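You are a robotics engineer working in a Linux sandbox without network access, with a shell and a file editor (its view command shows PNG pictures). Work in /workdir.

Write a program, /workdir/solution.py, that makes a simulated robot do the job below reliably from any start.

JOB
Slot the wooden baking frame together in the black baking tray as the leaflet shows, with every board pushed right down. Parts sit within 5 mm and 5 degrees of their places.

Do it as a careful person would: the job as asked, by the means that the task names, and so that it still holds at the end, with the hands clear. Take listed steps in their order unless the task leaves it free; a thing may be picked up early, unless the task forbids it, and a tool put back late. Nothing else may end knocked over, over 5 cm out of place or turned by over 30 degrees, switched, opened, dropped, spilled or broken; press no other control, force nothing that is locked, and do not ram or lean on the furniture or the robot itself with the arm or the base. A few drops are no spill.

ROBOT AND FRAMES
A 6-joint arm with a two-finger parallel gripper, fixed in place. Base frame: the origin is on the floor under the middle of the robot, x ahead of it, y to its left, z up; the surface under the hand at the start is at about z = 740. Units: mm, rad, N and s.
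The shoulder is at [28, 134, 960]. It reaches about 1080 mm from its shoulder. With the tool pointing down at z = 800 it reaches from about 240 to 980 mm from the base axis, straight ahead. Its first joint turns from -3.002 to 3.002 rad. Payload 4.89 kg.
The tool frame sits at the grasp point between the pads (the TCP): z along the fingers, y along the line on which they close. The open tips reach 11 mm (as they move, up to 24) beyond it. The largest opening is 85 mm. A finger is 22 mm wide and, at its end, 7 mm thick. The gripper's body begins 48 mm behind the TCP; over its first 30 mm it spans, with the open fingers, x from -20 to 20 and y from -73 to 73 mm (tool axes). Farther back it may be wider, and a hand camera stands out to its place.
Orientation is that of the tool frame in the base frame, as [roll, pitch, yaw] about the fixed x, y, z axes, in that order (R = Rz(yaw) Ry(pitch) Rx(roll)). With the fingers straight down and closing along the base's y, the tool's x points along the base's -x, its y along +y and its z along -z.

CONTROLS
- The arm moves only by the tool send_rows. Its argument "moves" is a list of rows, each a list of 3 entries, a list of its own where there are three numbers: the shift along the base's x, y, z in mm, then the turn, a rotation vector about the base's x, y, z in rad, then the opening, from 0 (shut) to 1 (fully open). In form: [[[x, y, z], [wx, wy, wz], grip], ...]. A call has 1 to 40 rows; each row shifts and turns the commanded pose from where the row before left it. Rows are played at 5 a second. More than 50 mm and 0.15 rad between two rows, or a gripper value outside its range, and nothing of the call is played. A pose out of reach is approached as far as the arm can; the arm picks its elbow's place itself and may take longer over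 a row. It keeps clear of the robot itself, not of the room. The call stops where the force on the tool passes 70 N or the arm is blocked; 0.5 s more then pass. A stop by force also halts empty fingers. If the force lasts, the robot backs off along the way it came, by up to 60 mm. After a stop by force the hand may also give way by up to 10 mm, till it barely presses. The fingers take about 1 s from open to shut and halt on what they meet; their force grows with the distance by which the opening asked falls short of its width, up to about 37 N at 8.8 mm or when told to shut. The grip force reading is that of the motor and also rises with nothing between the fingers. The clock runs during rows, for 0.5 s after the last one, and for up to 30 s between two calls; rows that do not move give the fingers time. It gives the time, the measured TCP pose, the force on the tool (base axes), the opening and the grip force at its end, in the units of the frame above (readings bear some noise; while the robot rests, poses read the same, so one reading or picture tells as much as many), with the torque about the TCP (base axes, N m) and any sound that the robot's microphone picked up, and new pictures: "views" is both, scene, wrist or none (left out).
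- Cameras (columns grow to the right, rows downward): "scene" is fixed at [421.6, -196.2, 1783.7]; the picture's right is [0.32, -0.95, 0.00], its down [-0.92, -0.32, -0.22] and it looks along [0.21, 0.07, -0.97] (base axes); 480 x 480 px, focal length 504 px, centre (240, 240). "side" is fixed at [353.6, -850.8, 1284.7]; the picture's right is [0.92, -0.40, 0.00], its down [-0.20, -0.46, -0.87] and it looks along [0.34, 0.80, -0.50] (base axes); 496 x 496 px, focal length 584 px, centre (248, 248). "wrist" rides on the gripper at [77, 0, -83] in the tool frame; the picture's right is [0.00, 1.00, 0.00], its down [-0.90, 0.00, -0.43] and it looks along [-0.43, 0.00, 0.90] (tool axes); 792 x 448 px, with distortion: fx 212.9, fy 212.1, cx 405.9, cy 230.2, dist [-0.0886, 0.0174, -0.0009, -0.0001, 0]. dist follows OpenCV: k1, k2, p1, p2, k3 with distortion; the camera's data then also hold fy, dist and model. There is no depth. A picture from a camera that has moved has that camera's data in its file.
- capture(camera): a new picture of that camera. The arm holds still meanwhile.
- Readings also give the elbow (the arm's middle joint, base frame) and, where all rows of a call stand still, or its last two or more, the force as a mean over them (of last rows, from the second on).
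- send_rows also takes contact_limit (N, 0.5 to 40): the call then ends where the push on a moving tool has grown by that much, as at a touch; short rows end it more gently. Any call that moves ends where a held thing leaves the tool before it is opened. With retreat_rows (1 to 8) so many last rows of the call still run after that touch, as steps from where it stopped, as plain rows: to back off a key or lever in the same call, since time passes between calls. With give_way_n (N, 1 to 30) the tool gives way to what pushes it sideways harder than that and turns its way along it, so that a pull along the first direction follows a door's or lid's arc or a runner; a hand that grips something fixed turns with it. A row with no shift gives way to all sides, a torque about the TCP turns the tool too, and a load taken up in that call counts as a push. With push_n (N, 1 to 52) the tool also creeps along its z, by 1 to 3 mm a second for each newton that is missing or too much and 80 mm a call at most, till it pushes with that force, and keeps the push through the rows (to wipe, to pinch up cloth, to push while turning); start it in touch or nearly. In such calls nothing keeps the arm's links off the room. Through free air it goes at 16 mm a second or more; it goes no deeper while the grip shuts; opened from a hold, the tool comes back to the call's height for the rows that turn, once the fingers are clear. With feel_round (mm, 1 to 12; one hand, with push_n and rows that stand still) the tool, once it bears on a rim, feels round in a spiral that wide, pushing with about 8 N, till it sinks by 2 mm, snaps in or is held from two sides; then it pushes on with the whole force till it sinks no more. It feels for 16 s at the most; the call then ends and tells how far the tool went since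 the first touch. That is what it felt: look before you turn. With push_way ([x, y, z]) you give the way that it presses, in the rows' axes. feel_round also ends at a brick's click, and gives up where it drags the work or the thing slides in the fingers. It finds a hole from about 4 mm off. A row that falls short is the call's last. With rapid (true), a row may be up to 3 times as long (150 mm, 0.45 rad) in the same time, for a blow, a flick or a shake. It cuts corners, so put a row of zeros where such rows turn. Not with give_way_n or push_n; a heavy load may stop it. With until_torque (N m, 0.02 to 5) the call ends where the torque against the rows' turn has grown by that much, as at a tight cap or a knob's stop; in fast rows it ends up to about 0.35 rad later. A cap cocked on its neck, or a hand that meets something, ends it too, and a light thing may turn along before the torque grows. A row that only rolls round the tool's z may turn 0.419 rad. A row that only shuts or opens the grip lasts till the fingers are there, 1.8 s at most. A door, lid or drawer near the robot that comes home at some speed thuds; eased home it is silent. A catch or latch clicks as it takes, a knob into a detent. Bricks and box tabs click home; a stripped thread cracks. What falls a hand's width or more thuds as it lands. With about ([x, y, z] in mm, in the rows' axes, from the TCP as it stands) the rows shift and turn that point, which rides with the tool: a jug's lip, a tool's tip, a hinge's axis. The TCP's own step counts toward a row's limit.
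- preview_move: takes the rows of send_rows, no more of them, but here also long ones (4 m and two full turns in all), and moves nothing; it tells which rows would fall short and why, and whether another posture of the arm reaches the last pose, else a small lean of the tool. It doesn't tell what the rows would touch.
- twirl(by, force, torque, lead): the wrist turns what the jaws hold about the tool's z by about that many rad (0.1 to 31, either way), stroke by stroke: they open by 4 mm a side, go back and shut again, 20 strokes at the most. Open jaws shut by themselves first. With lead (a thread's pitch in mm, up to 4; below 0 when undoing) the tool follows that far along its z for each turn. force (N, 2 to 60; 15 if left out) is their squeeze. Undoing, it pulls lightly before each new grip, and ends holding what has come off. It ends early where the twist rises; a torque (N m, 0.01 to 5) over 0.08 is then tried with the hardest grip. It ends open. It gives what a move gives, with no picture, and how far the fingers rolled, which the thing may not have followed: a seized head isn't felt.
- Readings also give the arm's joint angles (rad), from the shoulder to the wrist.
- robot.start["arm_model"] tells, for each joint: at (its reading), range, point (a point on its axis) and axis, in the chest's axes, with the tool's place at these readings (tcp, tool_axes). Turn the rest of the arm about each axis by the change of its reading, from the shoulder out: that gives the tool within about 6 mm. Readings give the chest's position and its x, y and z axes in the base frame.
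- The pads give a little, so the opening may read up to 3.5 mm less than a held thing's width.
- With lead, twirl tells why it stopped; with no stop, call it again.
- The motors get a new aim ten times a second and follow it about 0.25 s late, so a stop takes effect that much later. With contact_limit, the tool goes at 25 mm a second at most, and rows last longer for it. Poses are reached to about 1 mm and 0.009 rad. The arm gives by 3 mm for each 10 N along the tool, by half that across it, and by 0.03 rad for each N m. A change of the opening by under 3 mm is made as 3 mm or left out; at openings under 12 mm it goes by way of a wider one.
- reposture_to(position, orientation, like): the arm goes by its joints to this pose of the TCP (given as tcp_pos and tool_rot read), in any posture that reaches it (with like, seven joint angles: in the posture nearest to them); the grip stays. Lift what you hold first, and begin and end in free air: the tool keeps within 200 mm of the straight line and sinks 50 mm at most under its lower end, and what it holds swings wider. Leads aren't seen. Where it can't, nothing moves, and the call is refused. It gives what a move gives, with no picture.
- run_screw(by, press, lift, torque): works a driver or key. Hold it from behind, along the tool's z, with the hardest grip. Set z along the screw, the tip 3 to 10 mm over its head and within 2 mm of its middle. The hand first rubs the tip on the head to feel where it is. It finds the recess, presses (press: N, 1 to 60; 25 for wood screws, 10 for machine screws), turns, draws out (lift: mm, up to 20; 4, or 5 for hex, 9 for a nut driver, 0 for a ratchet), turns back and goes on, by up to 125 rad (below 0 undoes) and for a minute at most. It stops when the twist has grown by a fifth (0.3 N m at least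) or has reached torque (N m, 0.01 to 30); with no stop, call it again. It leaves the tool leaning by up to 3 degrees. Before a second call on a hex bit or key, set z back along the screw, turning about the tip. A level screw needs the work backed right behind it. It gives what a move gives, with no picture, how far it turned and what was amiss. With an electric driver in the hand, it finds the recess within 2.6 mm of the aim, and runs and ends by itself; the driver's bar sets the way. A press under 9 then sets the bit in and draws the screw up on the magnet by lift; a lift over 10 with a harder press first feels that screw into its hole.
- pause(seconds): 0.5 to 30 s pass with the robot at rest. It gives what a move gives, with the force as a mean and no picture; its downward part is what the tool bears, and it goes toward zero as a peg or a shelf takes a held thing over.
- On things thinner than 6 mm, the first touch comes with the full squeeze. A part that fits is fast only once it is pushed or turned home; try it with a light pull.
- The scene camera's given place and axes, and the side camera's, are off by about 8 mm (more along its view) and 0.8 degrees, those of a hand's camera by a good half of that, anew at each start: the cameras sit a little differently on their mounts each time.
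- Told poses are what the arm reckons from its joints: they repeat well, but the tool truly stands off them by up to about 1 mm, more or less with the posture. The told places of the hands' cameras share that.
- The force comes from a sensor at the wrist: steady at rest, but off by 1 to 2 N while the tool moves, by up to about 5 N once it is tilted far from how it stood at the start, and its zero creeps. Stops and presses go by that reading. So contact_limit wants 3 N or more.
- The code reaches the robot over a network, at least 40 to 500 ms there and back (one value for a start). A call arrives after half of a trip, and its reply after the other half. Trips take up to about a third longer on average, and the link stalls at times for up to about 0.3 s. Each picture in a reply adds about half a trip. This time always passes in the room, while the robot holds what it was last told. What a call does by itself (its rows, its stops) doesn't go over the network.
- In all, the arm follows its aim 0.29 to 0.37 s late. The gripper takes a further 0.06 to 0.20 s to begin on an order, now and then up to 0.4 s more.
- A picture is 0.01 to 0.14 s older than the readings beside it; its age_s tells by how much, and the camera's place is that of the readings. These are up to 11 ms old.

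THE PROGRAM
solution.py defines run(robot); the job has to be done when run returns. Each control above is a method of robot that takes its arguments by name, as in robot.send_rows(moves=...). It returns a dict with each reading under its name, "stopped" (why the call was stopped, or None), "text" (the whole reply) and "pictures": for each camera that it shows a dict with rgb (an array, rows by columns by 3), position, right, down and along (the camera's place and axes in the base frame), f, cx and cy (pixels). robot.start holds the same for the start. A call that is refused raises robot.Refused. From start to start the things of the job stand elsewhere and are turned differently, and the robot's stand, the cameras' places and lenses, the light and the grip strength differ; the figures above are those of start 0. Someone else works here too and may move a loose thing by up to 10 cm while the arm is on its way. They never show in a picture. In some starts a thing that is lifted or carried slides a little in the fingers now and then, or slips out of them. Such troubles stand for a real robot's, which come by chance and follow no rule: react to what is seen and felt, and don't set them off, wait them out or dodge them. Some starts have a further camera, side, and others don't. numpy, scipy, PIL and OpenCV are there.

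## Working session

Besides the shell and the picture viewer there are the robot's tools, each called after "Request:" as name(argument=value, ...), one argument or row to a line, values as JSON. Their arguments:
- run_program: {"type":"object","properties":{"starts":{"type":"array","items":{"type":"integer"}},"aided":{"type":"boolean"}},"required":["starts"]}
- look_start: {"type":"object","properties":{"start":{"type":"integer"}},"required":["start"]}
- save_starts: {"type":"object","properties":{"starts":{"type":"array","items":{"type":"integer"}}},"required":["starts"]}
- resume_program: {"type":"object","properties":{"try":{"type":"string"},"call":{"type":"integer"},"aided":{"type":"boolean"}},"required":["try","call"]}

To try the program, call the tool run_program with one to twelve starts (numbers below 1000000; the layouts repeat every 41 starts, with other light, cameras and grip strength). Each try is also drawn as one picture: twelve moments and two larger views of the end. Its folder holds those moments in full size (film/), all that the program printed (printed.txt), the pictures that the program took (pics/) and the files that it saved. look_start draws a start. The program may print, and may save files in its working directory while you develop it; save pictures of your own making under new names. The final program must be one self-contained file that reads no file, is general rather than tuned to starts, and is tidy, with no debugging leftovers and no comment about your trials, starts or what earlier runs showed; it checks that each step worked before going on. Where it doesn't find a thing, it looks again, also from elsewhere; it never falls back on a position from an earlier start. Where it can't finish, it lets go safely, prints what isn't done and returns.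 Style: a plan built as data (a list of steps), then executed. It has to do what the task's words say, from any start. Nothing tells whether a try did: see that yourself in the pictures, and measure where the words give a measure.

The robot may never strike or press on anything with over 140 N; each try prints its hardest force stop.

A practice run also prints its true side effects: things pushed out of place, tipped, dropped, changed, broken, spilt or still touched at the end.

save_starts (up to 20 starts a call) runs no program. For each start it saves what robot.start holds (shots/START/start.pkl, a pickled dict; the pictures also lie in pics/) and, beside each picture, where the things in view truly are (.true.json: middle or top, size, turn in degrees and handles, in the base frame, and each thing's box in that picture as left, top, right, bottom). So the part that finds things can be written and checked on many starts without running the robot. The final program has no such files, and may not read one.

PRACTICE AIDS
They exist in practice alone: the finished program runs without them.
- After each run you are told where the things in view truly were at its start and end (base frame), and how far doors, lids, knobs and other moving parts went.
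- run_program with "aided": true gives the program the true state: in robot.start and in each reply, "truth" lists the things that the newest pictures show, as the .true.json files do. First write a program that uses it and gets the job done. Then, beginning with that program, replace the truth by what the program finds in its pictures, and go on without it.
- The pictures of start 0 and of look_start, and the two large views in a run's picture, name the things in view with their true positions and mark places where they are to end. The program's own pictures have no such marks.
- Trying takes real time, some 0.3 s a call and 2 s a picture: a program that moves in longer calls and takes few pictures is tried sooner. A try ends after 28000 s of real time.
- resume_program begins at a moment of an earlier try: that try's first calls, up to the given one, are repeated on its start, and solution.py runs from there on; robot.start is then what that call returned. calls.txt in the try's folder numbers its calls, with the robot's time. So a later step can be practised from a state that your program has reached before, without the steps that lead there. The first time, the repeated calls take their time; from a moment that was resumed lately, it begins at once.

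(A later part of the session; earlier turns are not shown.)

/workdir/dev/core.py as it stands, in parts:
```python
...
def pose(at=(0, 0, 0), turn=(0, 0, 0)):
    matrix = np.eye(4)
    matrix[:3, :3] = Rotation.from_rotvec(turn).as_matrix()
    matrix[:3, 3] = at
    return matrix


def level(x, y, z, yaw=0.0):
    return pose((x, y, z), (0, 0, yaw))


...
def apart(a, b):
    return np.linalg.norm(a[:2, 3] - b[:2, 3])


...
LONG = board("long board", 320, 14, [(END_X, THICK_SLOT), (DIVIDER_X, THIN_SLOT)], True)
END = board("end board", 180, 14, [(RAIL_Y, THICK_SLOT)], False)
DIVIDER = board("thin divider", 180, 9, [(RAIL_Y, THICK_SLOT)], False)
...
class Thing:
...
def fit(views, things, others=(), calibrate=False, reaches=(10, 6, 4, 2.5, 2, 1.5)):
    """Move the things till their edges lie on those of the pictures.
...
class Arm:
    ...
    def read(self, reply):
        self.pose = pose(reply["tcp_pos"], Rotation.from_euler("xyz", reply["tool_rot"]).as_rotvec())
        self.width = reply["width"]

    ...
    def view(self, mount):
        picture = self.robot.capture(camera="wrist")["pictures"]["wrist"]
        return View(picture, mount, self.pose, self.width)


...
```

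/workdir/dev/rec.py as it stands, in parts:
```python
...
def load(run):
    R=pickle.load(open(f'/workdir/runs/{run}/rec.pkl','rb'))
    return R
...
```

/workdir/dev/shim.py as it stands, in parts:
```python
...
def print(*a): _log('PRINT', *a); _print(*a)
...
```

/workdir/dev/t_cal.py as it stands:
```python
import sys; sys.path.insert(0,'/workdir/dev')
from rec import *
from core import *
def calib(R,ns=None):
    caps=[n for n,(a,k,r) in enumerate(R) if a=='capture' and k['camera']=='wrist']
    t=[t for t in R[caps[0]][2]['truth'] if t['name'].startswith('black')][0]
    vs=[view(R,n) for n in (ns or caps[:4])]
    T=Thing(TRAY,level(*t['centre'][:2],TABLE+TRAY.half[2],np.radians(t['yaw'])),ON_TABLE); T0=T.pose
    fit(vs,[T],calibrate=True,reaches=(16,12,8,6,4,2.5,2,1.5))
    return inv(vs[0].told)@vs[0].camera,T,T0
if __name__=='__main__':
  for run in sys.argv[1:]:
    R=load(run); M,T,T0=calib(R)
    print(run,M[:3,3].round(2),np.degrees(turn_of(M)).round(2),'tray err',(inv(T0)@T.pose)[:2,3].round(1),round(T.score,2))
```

```bash
cd /workdir; grep -A12 -m1 "pinch w22" runs/021_start32/log.txt | cut -c1-150;  grep -A9 -m1 "pinch w58" runs/021_start33/log.txt | cut -c1-150; grep -B2 -A1 "#186" runs/021_start33/log.txt | cut -c1-150
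cat > dev/t_nb.py <<'E'
import sys,re,glob; sys.path.insert(0,'/workdir/dev')
from rec import *
from core import *
from t_cal import calib
SH=dict(l=LONG,e=END,t=DIVIDER)
def things(l):
    out=[]
    for k,x,y,z,yw,p,r,s in re.findall(r'([let])\((\S+) (\S+) (\S+) y(\S+) p(\S+) r(\S+)\)(\S+)',l):
        out.append(Thing(SH[k],level(float(x),float(y),float(z),np.radians(float(yw)))@pose(turn=(np.radians(float(r)),0,0)),score=float(s)))
    return out
for run in sys.argv[1:]:
    R=load(run); M,T,T0=calib(R); L=open(f'/workdir/runs/{run}/log.txt').read().split('\n'); done=0
    for i,l in enumerate(L):
        if l.startswith('   sight_fallen') and things(l) and done<3:
            f=things(l)[0]; ns=[int(re.match(r'  #(\d+) capture',x).group(1)) for x in L[:i] if 'capture' in x][-2:]
            st=[x for x in L[:i] if x.startswith(('   sight_standing','   sight_again'))][-1]; done+=1
            for b in things(st):
                if apart(b.pose,f.pose)<80:
                    V=[view(R,n,M) for n in ns]; p0=b.pose; fit(V,[b],[f],reaches=(4,2.5,2)); print(run,round(apart(p0,f.pose)),'score %.2f'%b.score,'moved %.1f'%apart(p0,b.pose))
E
python3 dev/t_nb.py 021_start33 021_start32 021_start34 021_start36 021_start37 021_start38 020_start27 020_start25 018_start24 018_start27
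```

```text
   pinch w22 [ 801. -466.  790.] [ 0.13  0.   -0.99]
  #81 t185 n20 d[215.2, -604.7, -289.3]  -> [795.4, -466.6, 860.1] F [0.6, 0.2, -0.1] w 30.4  
  #82 t187 n5 d[0.0, 0.0, -30.0] {'contact_limit': 10} -> [795.3, -466.5, 830.2] F [0.6, -0.1, -0.1] w 30.4  
  #83 t190 n11 d[5.2, 0.0, -40.7] {'contact_limit': 6} -> [800.8, -466.7, 789.8] F [0.4, 0.1, -0.1] w 30.4  
  #84 t192 n4 d[0.0, 0.0, 0.0]  -> [800.7, -466.7, 789.8] F [0.6, 0.0, -0.2] w 0.0  
  #85 t194 n4 d[0.0, 0.0, 0.0]  -> [800.7, -466.7, 789.8] F [0.6, 0.0, -0.2] w 29.9  
  #86 t196 n7 d[-5.2, -0.0, 40.7]  -> [796.0, -466.3, 830.4] F [0.8, 0.0, -0.8] w 29.9  
PRINT slot in the first end board: the fingers did not close on the end board
== fetch ['end board']
  #87 t200 n17 d[-71.6, -2.9, 129.3]  -> [723.5, -469.6, 959.6] F [0.0, 0.0, -0.5] w 38.0  
  #88 capture wrist
     TRUTH end b(856 -628 747 y-92 t90)
   sight_again 0.0s e(646.4 -545.1 775.2 y87.49 p0.00 r-0.06)0.73 t(710.4 -547.8 775.1 y87.47 p0.00 r0.20)0.99
   pinch w58 [ 725.7 -391.5  783.1] [ 0. -0. -1.]
  #115 t308 n22 d[95.6, -682.8, -295.9]  -> [726.5, -390.7, 852.6] F [0.2, 1.0, 0.7] w 72.5  
  #116 t311 n5 d[0.0, 0.0, -30.0] {'contact_limit': 10} -> [726.5, -390.7, 823.0] F [0.0, 0.7, 0.2] w 72.5  
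  #117 t312 n2 d[-0.9, -0.7, 1.1]  -> [725.2, -390.8, 824.0] F [0.4, 0.6, 0.4] w 72.5  
  #118 t316 n11 d[0.1, -0.1, -41.0] {'contact_limit': 6} -> [725.0, -391.1, 782.4] F [0.0, 0.8, 0.2] w 72.5  
  #119 t318 n4 d[0.0, 0.0, 0.0]  -> [725.1, -391.1, 782.8] F [0.3, 0.7, 0.6] w 58.1  
  #120 t320 n4 d[0.0, 0.0, 25.0]  -> [725.1, -390.8, 807.6] F [0.0, 0.4, -0.8] w 58.1  
  #121 t324 n39 d[-120.7, 824.9, -7.2]  -> [687.8, -132.9, 894.8] F [0.2, -0.2, 0.4] w 4.8 STOP in row 14: the held thing left the tool; the commanded
  #122 t327 n4 d[0.0, 0.0, 0.0]  -> [687.8, -132.9, 894.8] F [0.4, -0.1, 0.3] w 65.9  
  #123 t330 n7 d[0.0, -0.1, 41.0]  -> [687.7, -132.8, 935.8] F [-0.2, 0.7, 0.3] w 65.9  
  #185 t516 n4 d[0.0, 0.0, 25.0]  -> [624.7, -421.3, 817.1] F [0.2, 0.6, -0.8] w 8.9  
== put_down ['thin divider']
  #186 t520 n19 d[81.2, 367.1, 77.3]  -> [662.3, -252.0, 894.7] F [0.6, 0.4, 0.1] w 0.0 STOP in row 11: the held thing left the tool; the commanded po
  #187 t522 n4 d[0.0, 0.0, 0.0]  -> [662.2, -252.0, 894.7] F [0.3, 0.3, 0.4] w 38.1  
021_start33 25 score 0.33 moved 3.3
021_start38 43 score 0.86 moved 0.3
020_start27 56 score 0.87 moved 0.2
020_start25 39 score 0.82 moved 0.3
018_start24 45 score 0.76 moved 0.6
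018_start27 39 score 0.42 moved 1.7
018_start27 34 score 0.59 moved 0.5
```

```bash
cd /workdir; ls; ls dev; wc -l dev/*.py solution.py; cat dev/build.sh
```

```text
dev
pics
runs
shots
solution.py
start0
b2.py
build.sh
bundle.py
col.py
core.py
drop.py
ev.py
exp_head.py
fitgeo.py
geo.py
held.pkl
held_set.py
layouts.py
lg
loose.pkl
loose_set.py
o.png
part1_v015.bak
part1_v018.bak
part1_vision.py
part2_job.py
part2_v015.bak
part2_v018.bak
rec.py
rs
sheet.py
sheet_scene_0.png
sheet_scene_12.png
sheet_scene_24.png
sheet_scene_36.png
sheet_side_0.png
sheet_side_12.png
sheet_side_24.png
sheet_side_36.png
shim.py
t.png
t.py
t2.png
t_cal.py
t_cover.py
t_h2.py
t_held.py
t_len.py
t_loose.py
t_nb.py
t_patch.py
t_scene.py
test_survey.py
truth.txt
    21 dev/b2.py
    64 dev/bundle.py
    27 dev/col.py
  1265 dev/core.py
    21 dev/drop.py
     4 dev/ev.py
    24 dev/exp_head.py
   109 dev/fitgeo.py
    21 dev/geo.py
    25 dev/held_set.py
    22 dev/layouts.py
    17 dev/loose_set.py
   531 dev/part1_vision.py
   734 dev/part2_job.py
    28 dev/rec.py
    19 dev/sheet.py
    65 dev/shim.py
     9 dev/t.py
    14 dev/t_cal.py
    16 dev/t_cover.py
    15 dev/t_h2.py
    17 dev/t_held.py
    25 dev/t_len.py
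    15 dev/t_loose.py
    19 dev/t_nb.py
    37 dev/t_patch.py
    14 dev/t_scene.py
    13 dev/test_survey.py
  1351 solution.py
  4542 total
#!/bin/bash
cd /workdir; cat dev/part1_vision.py dev/part2_job.py > dev/core.py
if [ "$1" = final ]; then cp dev/core.py solution.py; else cat dev/core.py $1 dev/shim.py > solution.py; fi
python3 -c "import solution"
```

```bash
cd /workdir; cat dev/part1_vision.py
```

```text
"""Slot the wooden baking frame together in the black baking tray.

The fixed camera tells roughly where things are. The hand camera, calibrated on
the tray, then measures each thing by fitting its known edges to the picture.
Lengths are in mm, angles in rad, forces in N; poses are 4 x 4 matrices.
"""
from collections import Counter
from contextlib import suppress
from dataclasses import dataclass
from typing import Callable

import cv2
import numpy as np
from scipy.spatial.transform import Rotation

GAMMA = 2.2
TABLE = 740.0
STAND_TOP, PEG_TOP = TABLE + 6.0, TABLE + 22.0
TRAY_FLOOR = TABLE + 4.0
HEIGHT = 58.0                      # of every board
SLOT_DEPTH, CHAMFER = 29.3, 2.0
RAIL_Y, END_X, DIVIDER_X = 60.0, 132.0, 44.0    # places, from the tray's middle
THICK_SLOT, THIN_SLOT = 15.4, 10.3
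BITE = 11.0                        # the TCP grips this far under a board's top


# ---------------------------------------------------------------- geometry

def pose(at=(0, 0, 0), turn=(0, 0, 0)):
    matrix = np.eye(4)
    matrix[:3, :3] = Rotation.from_rotvec(turn).as_matrix()
    matrix[:3, 3] = at
    return matrix


def level(x, y, z, yaw=0.0):
    return pose((x, y, z), (0, 0, yaw))


def lifted(frame, by):
    return pose((0, 0, by)) @ frame


def at_height(frame, z):
    return lifted(frame, z - frame[2, 3])


def apply(frame, points):
    return points @ frame[:3, :3].T + frame[:3, 3]


def turn_of(frame):
    return Rotation.from_matrix(frame[:3, :3]).as_rotvec()


def yaw_of(frame):
    return np.arctan2(frame[1, 0], frame[0, 0])


def wrap(angle, period=2 * np.pi):
    return (angle + period / 2) % period - period / 2


def unit(vectors):
    return vectors / np.linalg.norm(vectors, axis=-1, keepdims=True)


def apart(a, b):
    return np.linalg.norm(a[:2, 3] - b[:2, 3])


def upright(frame):
    """The frame with its tilt taken out."""
    return level(*frame[:3, 3], yaw_of(frame))


def facing(frame, yaw):
    """The frame or its half turn about z, whichever points nearer to yaw."""
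    return frame if abs(wrap(yaw_of(frame) - yaw)) <= np.pi / 2 else frame @ level(0, 0, 0, np.pi)


def hidden_by(boxes, frame, eye, points):
    """Which points the boxes (low and high corners in the frame) hide from the eye."""
    back = np.linalg.inv(frame)
    eye = apply(back, eye)
    rays = apply(back, points) - eye + 1e-7
    a = (boxes[None, :, 0] - eye) / rays[:, None]
    b = (boxes[None, :, 1] - eye) / rays[:, None]
    enter, leave = np.minimum(a, b).max(2), np.maximum(a, b).min(2)
    short = 1 - 1.5 / np.linalg.norm(rays, axis=1)[:, None]
    return ((enter < leave) & (enter < short) & (leave > 0)).any(1)


inv = np.linalg.inv
DOWN = pose(turn=(0, np.pi, 0))    # fingers down, hand camera on the side of -x
HOLD = inv(pose((0, 0, HEIGHT / 2 - BITE)) @ DOWN)     # a gripped board, in the tool frame


# ------------------------------------------------------------------ shapes

class Shape:
    """An outline in x and z, drawn out along y, with points along its edges."""

    def __init__(self, name, colour, outline, width, boxes, core):
        self.name, self.colour = name, colour
        outline = np.array(outline, float)
        self.half = np.array([outline[:, 0].max(), width / 2, outline[:, 1].max()])
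        self.boxes = np.sort(np.array(boxes, float), axis=1) + [[0.1], [-0.1]]
        self.core = np.array(core, float)
        corners = np.insert(outline, 1, 0, axis=1)
        ahead = np.roll(corners, -1, axis=0)
        y = np.array([0.0, 1.0, 0.0])
        normals = np.cross(y, unit(ahead - corners))
        normals *= np.sign((normals * corners).sum(1) @ np.linalg.norm(ahead - corners, axis=1))
        side = y * width / 2
        rows = []
        for i, (a, b) in enumerate(zip(corners, ahead)):
            for p, q, other in ((a - side, b - side, -y), (a + side, b + side, y),
                                (a - side, a + side, normals[i - 1])):
                length = np.linalg.norm(q - p)
                if length > 6:
                    count = int(length / (1.5 if length < 16 else 3))
                    rows += [(p + s * unit(q - p), unit(q - p), normals[i], other)
                             for s in np.linspace(2, length - 2, count)]
        self.points, self.tangents, self.face_a, self.face_b = np.array(rows).transpose(1, 0, 2)


def board(name, length, thickness, slots, slots_up):
    """A board on its edge, with slots (middle, width) cut to half its height."""
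    x, y, z = length / 2, thickness / 2, HEIGHT / 2
    root = z - SLOT_DEPTH
    cuts = sorted([-x, x] + [side * middle + wall * width / 2 for middle, width in slots
                             for side in (-1, 1) for wall in (-1, 1)])
    outline, boxes = [], [((-x, -y, -z), (x, y, root))]
    core = [(u, 0, -z / 2) for u in np.linspace(4 - x, x - 4, 10)]
    for a, b in zip(cuts[::2], cuts[1::2]):
        outline += [(a, root), (a, z - CHAMFER), (a + CHAMFER, z),
                    (b - CHAMFER, z), (b, z - CHAMFER), (b, root)]
        boxes += [((a, -y, root), (b, y, z - CHAMFER)), ((a + CHAMFER, -y, root), (b - CHAMFER, y, z))]
        core += [(u, 0, z - 5) for u in np.linspace(a + 5, b - 5, 2 + int((b - a) / 50))]
    outline[0], outline[-1] = (-x, -z), (x, -z)
    flip = np.array([1, 1, 1 if slots_up else -1])
    return Shape(name, "wood", np.array(outline) * flip[::2], thickness,
                 np.array(boxes) * flip, np.array(core) * flip)


def tray(length, width, height, wall):
    x, y, z = length / 2, width / 2, height / 2
    walls = [((-x, s * y, -z), (x, s * (y - wall), z)) for s in (-1, 1)]
    walls += [((s * x, -y, -z), (s * (x - wall), y, z)) for s in (-1, 1)]
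    core = [(u, s * (y - 7), z) for u in np.linspace(7 - x, x - 7, 8) for s in (-1, 1)]
    core += [(s * (x - 7), v, z) for v in np.linspace(7 - y, y - 7, 6) for s in (-1, 1)]
    return Shape("baking tray", "black", [(-x, -z), (x, -z), (x, z), (-x, z)], width,
                 walls + [((-x, -y, -z), (x, y, wall - z))], core)


TRAY = tray(332, 192, 15.6, 3)
LONG = board("long board", 320, 14, [(END_X, THICK_SLOT), (DIVIDER_X, THIN_SLOT)], True)
END = board("end board", 180, 14, [(RAIL_Y, THICK_SLOT)], False)
DIVIDER = board("thin divider", 180, 9, [(RAIL_Y, THICK_SLOT)], False)

# How far a fit may move a thing along and about its own axes (standard deviations).
ON_TABLE = (30, 30, 0.02, 1e-4, 1e-4, 0.3)
SEATED = (30, 30, 0.3, 0.003, 0.001, 0.3)
STANDING = (30, 30, 2, 0.003, 0.001, 0.3)
FALLEN = (30, 30, 30, 0.4, 0.2, 0.3)
IN_HAND = (10, 2, 8, 0.002, 1e-4, 0.01)
MOUNT = (6, 6, 10, 0.01, 0.01, 0.01)


@dataclass(eq=False)
class Thing:
    shape: Shape
    pose: np.ndarray
    slack: tuple = STANDING
    score: float = 0.0             # 0 till the hand camera has measured it
    matches: int = 0


# ------------------------------------------------------------------ vision

class View:
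    """A picture with its camera, and maps of the colours that matter."""

    def __init__(self, picture, mount=np.eye(4), tool=None, opening=0.0):
        self.rgb = np.asarray(picture["rgb"], np.float32)
        axes = np.column_stack([picture[key] for key in ("right", "down", "along")])
        self.told = pose(picture["position"], Rotation.from_matrix(axes).as_rotvec())
        self.camera = self.told @ mount
        self.focal = np.array([picture["f"], picture.get("fy", picture["f"])])
        self.centre = np.array([picture["cx"], picture["cy"]]) - 0.5
        self.dist = picture.get("dist", np.zeros(5))
        self.tool, gap = tool, opening / 2
        finger = [((-22, gap, -120), (22, gap + 45, -12)), ((-14, gap - 2, -20), (14, gap + 22, 26))]
        self.gripper = np.sort([((-22, -50, -120), (22, 50, -52)), *finger, *np.multiply(finger, [1, -1, 1])], axis=1)
        self.light = (self.rgb / 255) ** GAMMA
        self.maps = self.colour_maps()

    def colour_maps(self):
        smooth = cv2.GaussianBlur(self.rgb, (0, 0), 0.7)
        pixels = smooth[::4, ::4].reshape(-1, 3)
        light = pixels.min(1)
        table = np.median(pixels[light >= np.percentile(light, 80)], axis=0)
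        r, g, b = np.moveaxis(smooth / table, 2, 0)

        def ramp(value, low, high):
            return np.clip((value - low) / (high - low), 0, 1)

        warmth, redness = (r - b) / (r + b + 0.1), (r - g) / (r + g + 0.1)
        wood = np.maximum(ramp(warmth, 0.11, 0.19) * ramp(redness, 0.025, 0.055),
                          ramp(warmth, 0.05, 0.09) * ramp(redness, 0.04, 0.065))
        grey, dim = (1 - wood) * ramp(warmth, -0.28, -0.2), ramp(g, 0.62, 0.5)
        slopes = np.array(np.gradient(np.log(smooth + 30), axis=(0, 1)))
        return {"wood": wood, "black": grey * dim, "bare": grey * (1 - dim), "blue": 1 - wood - grey,
                "edge": ramp(np.sqrt((slopes ** 2).sum((0, 3))), 0.025, 0.12)}

    def pixels(self, local):
        """Pixels of points in the camera's own frame; far off the picture if behind it."""
        depth = np.maximum(local[..., 2], 1.0)
        x, y = np.clip(local[..., 0] / depth, -4, 4), np.clip(local[..., 1] / depth, -4, 4)
        k1, k2, p1, p2, k3 = self.dist
        r2 = x * x + y * y
        gain = 1 + r2 * (k1 + r2 * (k2 + r2 * k3))
        bent = np.stack([x * gain + 2 * p1 * x * y + p2 * (r2 + 2 * x * x),
                         y * gain + 2 * p2 * x * y + p1 * (r2 + 2 * y * y)], axis=-1)
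        return bent * self.focal + self.centre

    def project(self, points):
        return self.pixels(apply(inv(self.camera), points))

    def shows(self, points, others=(), border=4, hand=True):
        """Which points lie in the picture, hidden neither by the hand nor by the others."""
        pixels, eye = self.project(points), self.camera[:3, 3]
        seen = ((pixels > border) & (pixels < np.array(self.rgb.shape[1::-1]) - border)).all(1)
        if hand and self.tool is not None:
            seen &= ~hidden_by(self.gripper, self.tool, eye, points)
        for other in others:
            seen &= ~hidden_by(other.shape.boxes, other.pose, eye, points)
        return seen

    def beyond(self, points):
        """Points far out on the same lines of sight."""
        return points + 3 * (points - self.camera[:3, 3])

    def tells(self, points, colour, others):
        """Which points are in view, with nothing else of that colour in front of them or behind."""
        alike = [other for other in others if other.shape.colour == colour]
        rest = [other for other in others if other.shape.colour != colour]
        return self.shows(points, rest) & self.shows(self.beyond(points), alike, hand=False)


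def sample(image, pixels):
    pixels = pixels.astype(np.float32)
    return cv2.remap(image, pixels[..., 0], pixels[..., 1], cv2.INTER_LINEAR, borderMode=cv2.BORDER_REPLICATE)


def rate(view, shape, rest, spots, others=()):
    """How well the picture shows the shape at each spot (x, y, yaw), from 0 to 1.

    rest is its pose at the spot (0, 0, 0). Its colour must lie within its outline, and not round it.
    """
    half = np.abs(rest[:3, :3]) @ shape.half
    cos, sin = np.cos(spots[:, 2:]), np.sin(spots[:, 2:])
    eye = view.camera[:2, 3] - spots[:, :2]
    eye = np.hstack([cos * eye[:, :1] + sin * eye[:, 1:], cos * eye[:, 1:] - sin * eye[:, :1]])

    def mean(colour, x, y, z):
        x, y, z = np.broadcast_arrays(spots[:, :1] + cos * x - sin * y, spots[:, 1:2] + sin * x + cos * y, z)
        points = np.stack([x, y, z], axis=-1)
        seen = view.tells(points.reshape(-1, 3), colour, others).reshape(x.shape)
        return (sample(view.maps[colour], view.project(points)) * seen).sum(1), seen.sum(1)

    inside, count = mean(shape.colour, *apply(rest, shape.core).T)
    score = inside / np.maximum(count, 0.35 * len(shape.core))
    for axis in (0, 1):
        spill = count = 0
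        for side in (-1, 1):
            broad = half[1 - axis] > 20
            ring = [np.linspace(-0.8, 0.8, 8) * half[1 - axis] if broad else 0] * 2
            ring[axis] = side * (half[axis] + (6 if broad else np.array([6, 15, 25])))
            z = rest[2, 3] + np.where(side * eye[:, axis:axis + 1] > half[axis] + 6, -half[2], half[2])
            total, seen = mean(shape.colour, *ring, z)
            spill, count = spill + total, count + seen
        score *= 1 - (spill + 0.15) / (count + 0.5)
    return score


def grid(middle, reach, step):
    """All spots (x, y, yaw) within reach of the middle."""
    axes = [m + s * np.arange(-round(r / s), round(r / s) + 1) for m, r, s in zip(middle, reach, step)]
    return np.stack(np.meshgrid(*axes, indexing="ij"), axis=-1).reshape(-1, 3)


def search(view, shape, rest, spots, others=(), most=1):
    """The best of the spots for the shape, each clear of the better ones, as things."""
    probes = apply(rest, shape.core)[[0, 4, 9]]
    likely = np.zeros(len(spots))
    cos, sin = np.cos(spots[:, 2]), np.sin(spots[:, 2])
    size = np.array(view.rgb.shape[1::-1]) - 1
    for x, y, z in probes:
        points = np.column_stack([spots[:, 0] + cos * x - sin * y, spots[:, 1] + sin * x + cos * y,
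                                  np.full(len(spots), z)])
        u, v = np.clip(view.project(points), 0, size).round().astype(int).T
        likely += view.maps[shape.colour][v, u]
    spots = spots[likely >= min(1.5, likely.max())]
    scores = np.concatenate([rate(view, shape, rest, part, others)
                             for part in np.array_split(spots, 1 + len(spots) // 3000)])
    found = []
    while len(found) < most and scores.max() > 0:
        best = spots[scores.argmax()]
        near = grid(best, (4, 4, 0.03), (1.4, 1.4, 0.01))
        fine = rate(view, shape, rest, near, others)
        x, y, yaw = near[fine > fine.max() - 0.01].mean(0)
        found.append(Thing(shape, level(x, y, 0, yaw) @ rest, score=fine.max()))
        offset = apply(inv(level(x, y, 0, yaw)), np.column_stack([spots[:, :2], 0 * scores]))
        room = np.abs(rest[:2, :3]) @ shape.half + 25
        scores = np.where((np.abs(offset[:, :2]) < room).all(1), 0, scores)
    return found


def find_edges(view, thing, others, reach):
    """Match the thing's edges with those in the picture, up to reach pixels away.

    Gives the numbers of the shape's points that were sought, and for each of them
    the edge's pixel and normal in the picture and how far off that is (nan for none).
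    """
    shape = thing.shape
    sight = unit(apply(inv(thing.pose), view.camera[:3, 3]) - shape.points)
    a, b = (sight * shape.face_a).sum(1), (sight * shape.face_b).sum(1)
    usable = (np.maximum(a, b) > 0.1) & (np.minimum(a, b) < 0.004)
    coarse = reach > 3
    if not coarse and shape is not TRAY:
        square = np.abs((shape.face_a * shape.face_b).sum(1)) < 0.1
        usable |= square & (np.minimum(a, b) > 0.05)
    index = np.flatnonzero(usable)
    index = index[view.shows(apply(thing.pose, shape.points[index]), [thing, *others], border=8)]
    if not len(index):
        return index, np.zeros((0, 2)), np.zeros((0, 2)), np.zeros(0)
    points = shape.points[index]
    pixels = view.project(apply(thing.pose, points))
    along = unit(view.project(apply(thing.pose, points + 0.5 * shape.tangents[index])) - pixels)
    outward = view.project(apply(thing.pose, points + shape.face_a[index] + shape.face_b[index])) - pixels
    normals = along[:, ::-1] * [1, -1]
    normals *= np.where((normals * outward).sum(1) < 0, -1, 1)[:, None]

    steps = np.arange(-reach - 1, reach + 1.01, 0.25)
    image = view.maps[shape.colour] if coarse else view.light
    profile = sum(sample(image, (pixels + k * along)[:, None] + steps[:, None] * normals[:, None])
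                  for k in (-1, 0, 1)) / 3
    drop = profile[:, :-6] - profile[:, 6:]
    strength = drop / 0.25 if coarse else np.linalg.norm(drop, axis=2) / (
        0.065 * GAMMA * profile.mean((1, 2))[:, None] ** (1 - 1 / GAMMA) + 1e-4)
    steps = steps[3:-3]
    before, here, after = strength[:, :-2], strength[:, 1:-1], strength[:, 2:]
    peaks = (here >= before) & (here >= after) & (here > 1)
    best = (peaks * here * np.exp(-0.5 * (steps[1:-1] / reach) ** 2)).argmax(1)
    rows = np.arange(len(best))
    before, here, after = before[rows, best], here[rows, best], after[rows, best]
    shift = steps[best + 1] + 0.125 * (before - after) / np.minimum(before - 2 * here + after, -1e-6)
    return index, pixels + shift[:, None] * normals, normals, np.where(peaks[rows, best], shift, np.nan)


def fit(views, things, others=(), calibrate=False, reaches=(10, 6, 4, 2.5, 2, 1.5)):
    """Move the things till their edges lie on those of the pictures.

    With calibrate, the hand camera's place on its mount is fitted too. Each thing's
    score becomes the share of its edges that match, in the view where that is least;
    its matches count them in all views.
    """
    starts = [thing.pose for thing in things]
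    mount = inv(views[0].told) @ views[0].camera
    slack = np.concatenate([thing.slack for thing in things] + [MOUNT if calibrate else [1e-6] * 6])
    change = np.zeros(len(slack))
    for reach in reaches:
        blocks, misses = [], []
        hits, sought = np.zeros((2, len(things), len(views)))
        for v, view in enumerate(views):
            for t, thing in enumerate(things):
                rest = [other for other in (*things, *others) if other is not thing]
                index, pixels, normals, off = find_edges(view, thing, rest, reach)
                found = np.isfinite(off)
                points, pixels, normals = thing.shape.points[index[found]], pixels[found], normals[found]
                to_camera = inv(view.camera) @ thing.pose
                local = apply(to_camera, points)
                miss = ((view.pixels(local) - pixels) * normals).sum(1)
                slope = np.column_stack([((view.pixels(local + 0.01 * axis) - pixels) * normals).sum(1) - miss
                                         for axis in np.eye(3)]) / 0.01
                own = slope @ to_camera[:3, :3]
                block = np.zeros((len(miss), len(slack)))
                block[:, 6 * t:6 * t + 6] = np.hstack([own, np.cross(points, own)])
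                block[:, -6:] = -np.hstack([slope, np.cross(local, slope)])
                blocks.append(block)
                misses.append(miss)
                hits[t, v], sought[t, v] = (np.abs(miss) < 0.8).sum(), max(len(index), 30)
        jacobian, miss = np.vstack(blocks) * slack, np.concatenate(misses)
        step = np.zeros(len(slack))
        for scale in reach * np.array([1, 0.6, 0.4, 0.3, 0.2, 0.2, 0.2]):
            weighted = jacobian.T / (1 + ((miss + jacobian @ step) / scale) ** 2)
            step = -np.linalg.solve(weighted @ jacobian + np.eye(len(slack)), weighted @ miss + change / slack)
        change += step * slack
        moves = [pose(part[:3], part[3:]) for part in change.reshape(-1, 6)]
        for t, thing in enumerate(things):
            thing.pose, thing.score, thing.matches = starts[t] @ moves[t], min(hits[t] / sought[t]), hits[t].sum()
        for view in views:
            view.camera = view.told @ mount @ moves[-1]


def fit_lengthwise(view, thing, others, span):
    """Slide a board along its length till its ends and slots match the picture, and fit it there.

    Tells whether the picture leaves no doubt about that place.
    """
    shape, eye = thing.shape, view.camera[:3, 3]
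    x, y = np.meshgrid(np.arange(-shape.half[0] - span, shape.half[0] + span, 0.7),
                       np.array([-0.7, 0, 0.7]) * shape.half[1])
    top = apply(thing.pose, np.column_stack([x.ravel(), y.ravel(), np.full(x.size, shape.half[2])]))
    top = top[view.tells(top, "wood", others)]
    if not len(top):
        return False
    wooden = 2 * sample(view.maps["wood"], view.project(top)[None])[0] - 1
    across = shape.points[np.abs(shape.points[:, 1]) < 0.6 * shape.half[1]]
    shifts, gains = np.arange(-span, span + 0.1, 0.5), []
    for shift in shifts:
        moved = Thing(shape, thing.pose @ pose((shift, 0, 0)))
        edges = apply(moved.pose, across)
        seen = view.shows(edges, [moved, *others])
        gains.append(wooden[hidden_by(shape.boxes, moved.pose, eye, view.beyond(top))].sum()
                     + 2 * sample(view.maps["edge"], view.project(edges)[None])[0] @ seen
                     - 20 * (shift / span) ** 2)
    gains = np.array(gains)
    best = shifts[gains.argmax()]
    thing.pose = thing.pose @ pose((best, 0, 0))
    fit([view], [thing], others, reaches=(2.5, 2.5, 2, 1.5))
    return gains.max() - gains[np.abs(shifts - best) > 4].max() > 6


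def survey(view, shape, rest, most, others=(), middle=(720, -120), reach=(400, 720)):
    """Search a stretch of the table for the shape, turned any way; not in the tray, if it is among the others."""
    spots = grid((*middle, 0), (*reach, 0), (6, 6, 1))
    centres = spots + [0, 0, rest[2, 3]]
    u, v = np.clip(view.project(centres), 0, np.array(view.rgb.shape[1::-1]) - 1).round().astype(int).T
    free = (view.maps[shape.colour][v, u] > 0.4) & view.tells(centres, shape.colour, others)
    for other in others:
        if other.shape is TRAY:
            free &= (np.abs(apply(inv(other.pose), centres)[:, :2]) > TRAY.half[:2] + 8).any(1)
    if not free.any():
        return []
    yaws = np.arange(0, np.pi if rest[2, 2] > 0.99 else 2 * np.pi, 8 / shape.half[0])
    spots = np.column_stack([np.repeat(spots[free, :2], len(yaws), axis=0), np.tile(yaws, free.sum())])
    return search(view, shape, rest, spots, others, most)


def resting(shape, base, roll=0.0):
    """The shape's pose when it is rolled about its length and its lowest edge is at the height base."""
    turn = pose(turn=(roll, 0, 0))
    return lifted(turn, base + np.abs(turn[2, :3]) @ shape.half)


def trays_near(view, guess, others=()):
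    """Where the picture shows a black patch of the tray's size: near the guess, then farther off."""
    rest = level(0, 0, guess[2, 3])
    near = grid((*guess[:2, 3], yaw_of(guess)), (24, 24, 0.1), (4, 4, 0.025))
    for find, least in ((lambda: search(view, TRAY, rest, near, others), 0.7),
                        (lambda: survey(view, TRAY, rest, 1, others, guess[:2, 3], (140, 140)), 0.55)):
        for thing in find():
            if thing.score > least:
                yield Thing(TRAY, facing(thing.pose, yaw_of(guess)), ON_TABLE, thing.score)


def cover(view, board):
    """How much of the board's upper half, where it is in view, shows as wood."""
    points = apply(board.pose, board.shape.core[board.shape.core[:, 2] > 0])
    points = points[view.shows(points)]
    return sample(view.maps["wood"], view.project(points)[None]).mean() if len(points) else 0.0


def footing(view, board, others):
    """The height of what an upright board stands on: the blue plate of a stand, or the table."""
    beside = grid((0, 0, 0), (30, 20, 0), (5, 4, 1))
    beside = apply(at_height(board.pose, STAND_TOP), beside[np.abs(beside[:, 1]) > 10])
    beside = beside[view.shows(beside, [board, *others])]
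    plate = sample(view.maps["blue"], view.project(beside)[None]).mean() if len(beside) else 1
    return STAND_TOP if plate > 0.2 else TABLE


def sight_standing(view, shapes, middle, others):
    """The boards that stand round the middle, each as the one of the shapes that fits it best."""
    rough = [thing for thing in survey(view, shapes[0], resting(shapes[0], STAND_TOP), 5, others, middle, (200, 200))
             if thing.score > 0.3]
    found = []
    for thing in rough:
        rest = [*others, *(other for other in rough if other is not thing)]
        tries = [Thing(shape, at_height(thing.pose, footing(view, thing, rest) + HEIGHT / 2)) for shape in shapes]
        for board in tries:
            fit([view], [board], rest, reaches=(8, 4, 2.5))
            fit_lengthwise(view, board, rest, 20)
        found.append(max(tries, key=lambda board: board.score))
    return [board for board in found if board.score > 0.6]


def sight_again(view, boards, others):
    """Those of the boards that still stand about where they were."""
    for board in boards:
        fit([view], [board], [*others, *(other for other in boards if other is not board)], reaches=(4, 2.5, 2))
    return [board for board in boards if board.score > 0.3]


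def maybe_fallen(view, shape, middle, others):
    """The ways in which a board could lie, lean or stand near the middle, the likeliest first."""
    rests = [resting(shape, base, roll) for roll in np.radians([0, 30, 60, 90]) for base in (TABLE, PEG_TOP)]
    rests.append(resting(shape, STAND_TOP + HEIGHT, np.pi / 2))
    found = [thing for rest in rests for thing in survey(view, shape, rest, 1, others, middle, (160, 160))]
    return sorted((thing for thing in found if thing.score > 0.3), key=lambda thing: -thing.score)


def sight_fallen(views, guesses, others):
    """Fit the guesses, and the same with the other edge on top, to several views; gives the best."""
    tries = [Thing(guess.shape, guess.pose @ pose(turn=(roll, 0, 0)), FALLEN)
             for guess in guesses for roll in (0, np.pi)]
    for thing in tries:
        fit(views, [thing], others, reaches=(16, 12, 8, 6, 4, 2.5, 2))
    best = max(tries, key=lambda thing: thing.score * thing.matches)
    fit(views, [best], others, reaches=(4, 2.5, 2, 1.5))
    return best if best.score > 0.5 else None


def sight_held(view, shape, others):
    """How the board lies between the fingers; None if the picture does not tell."""
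    thing = Thing(shape, view.tool @ HOLD, IN_HAND)
    fit([view], [thing], others, reaches=(10, 6, 4, 2.5))
    return thing if fit_lengthwise(view, thing, others, 12) and thing.score > 0.45 else None
```

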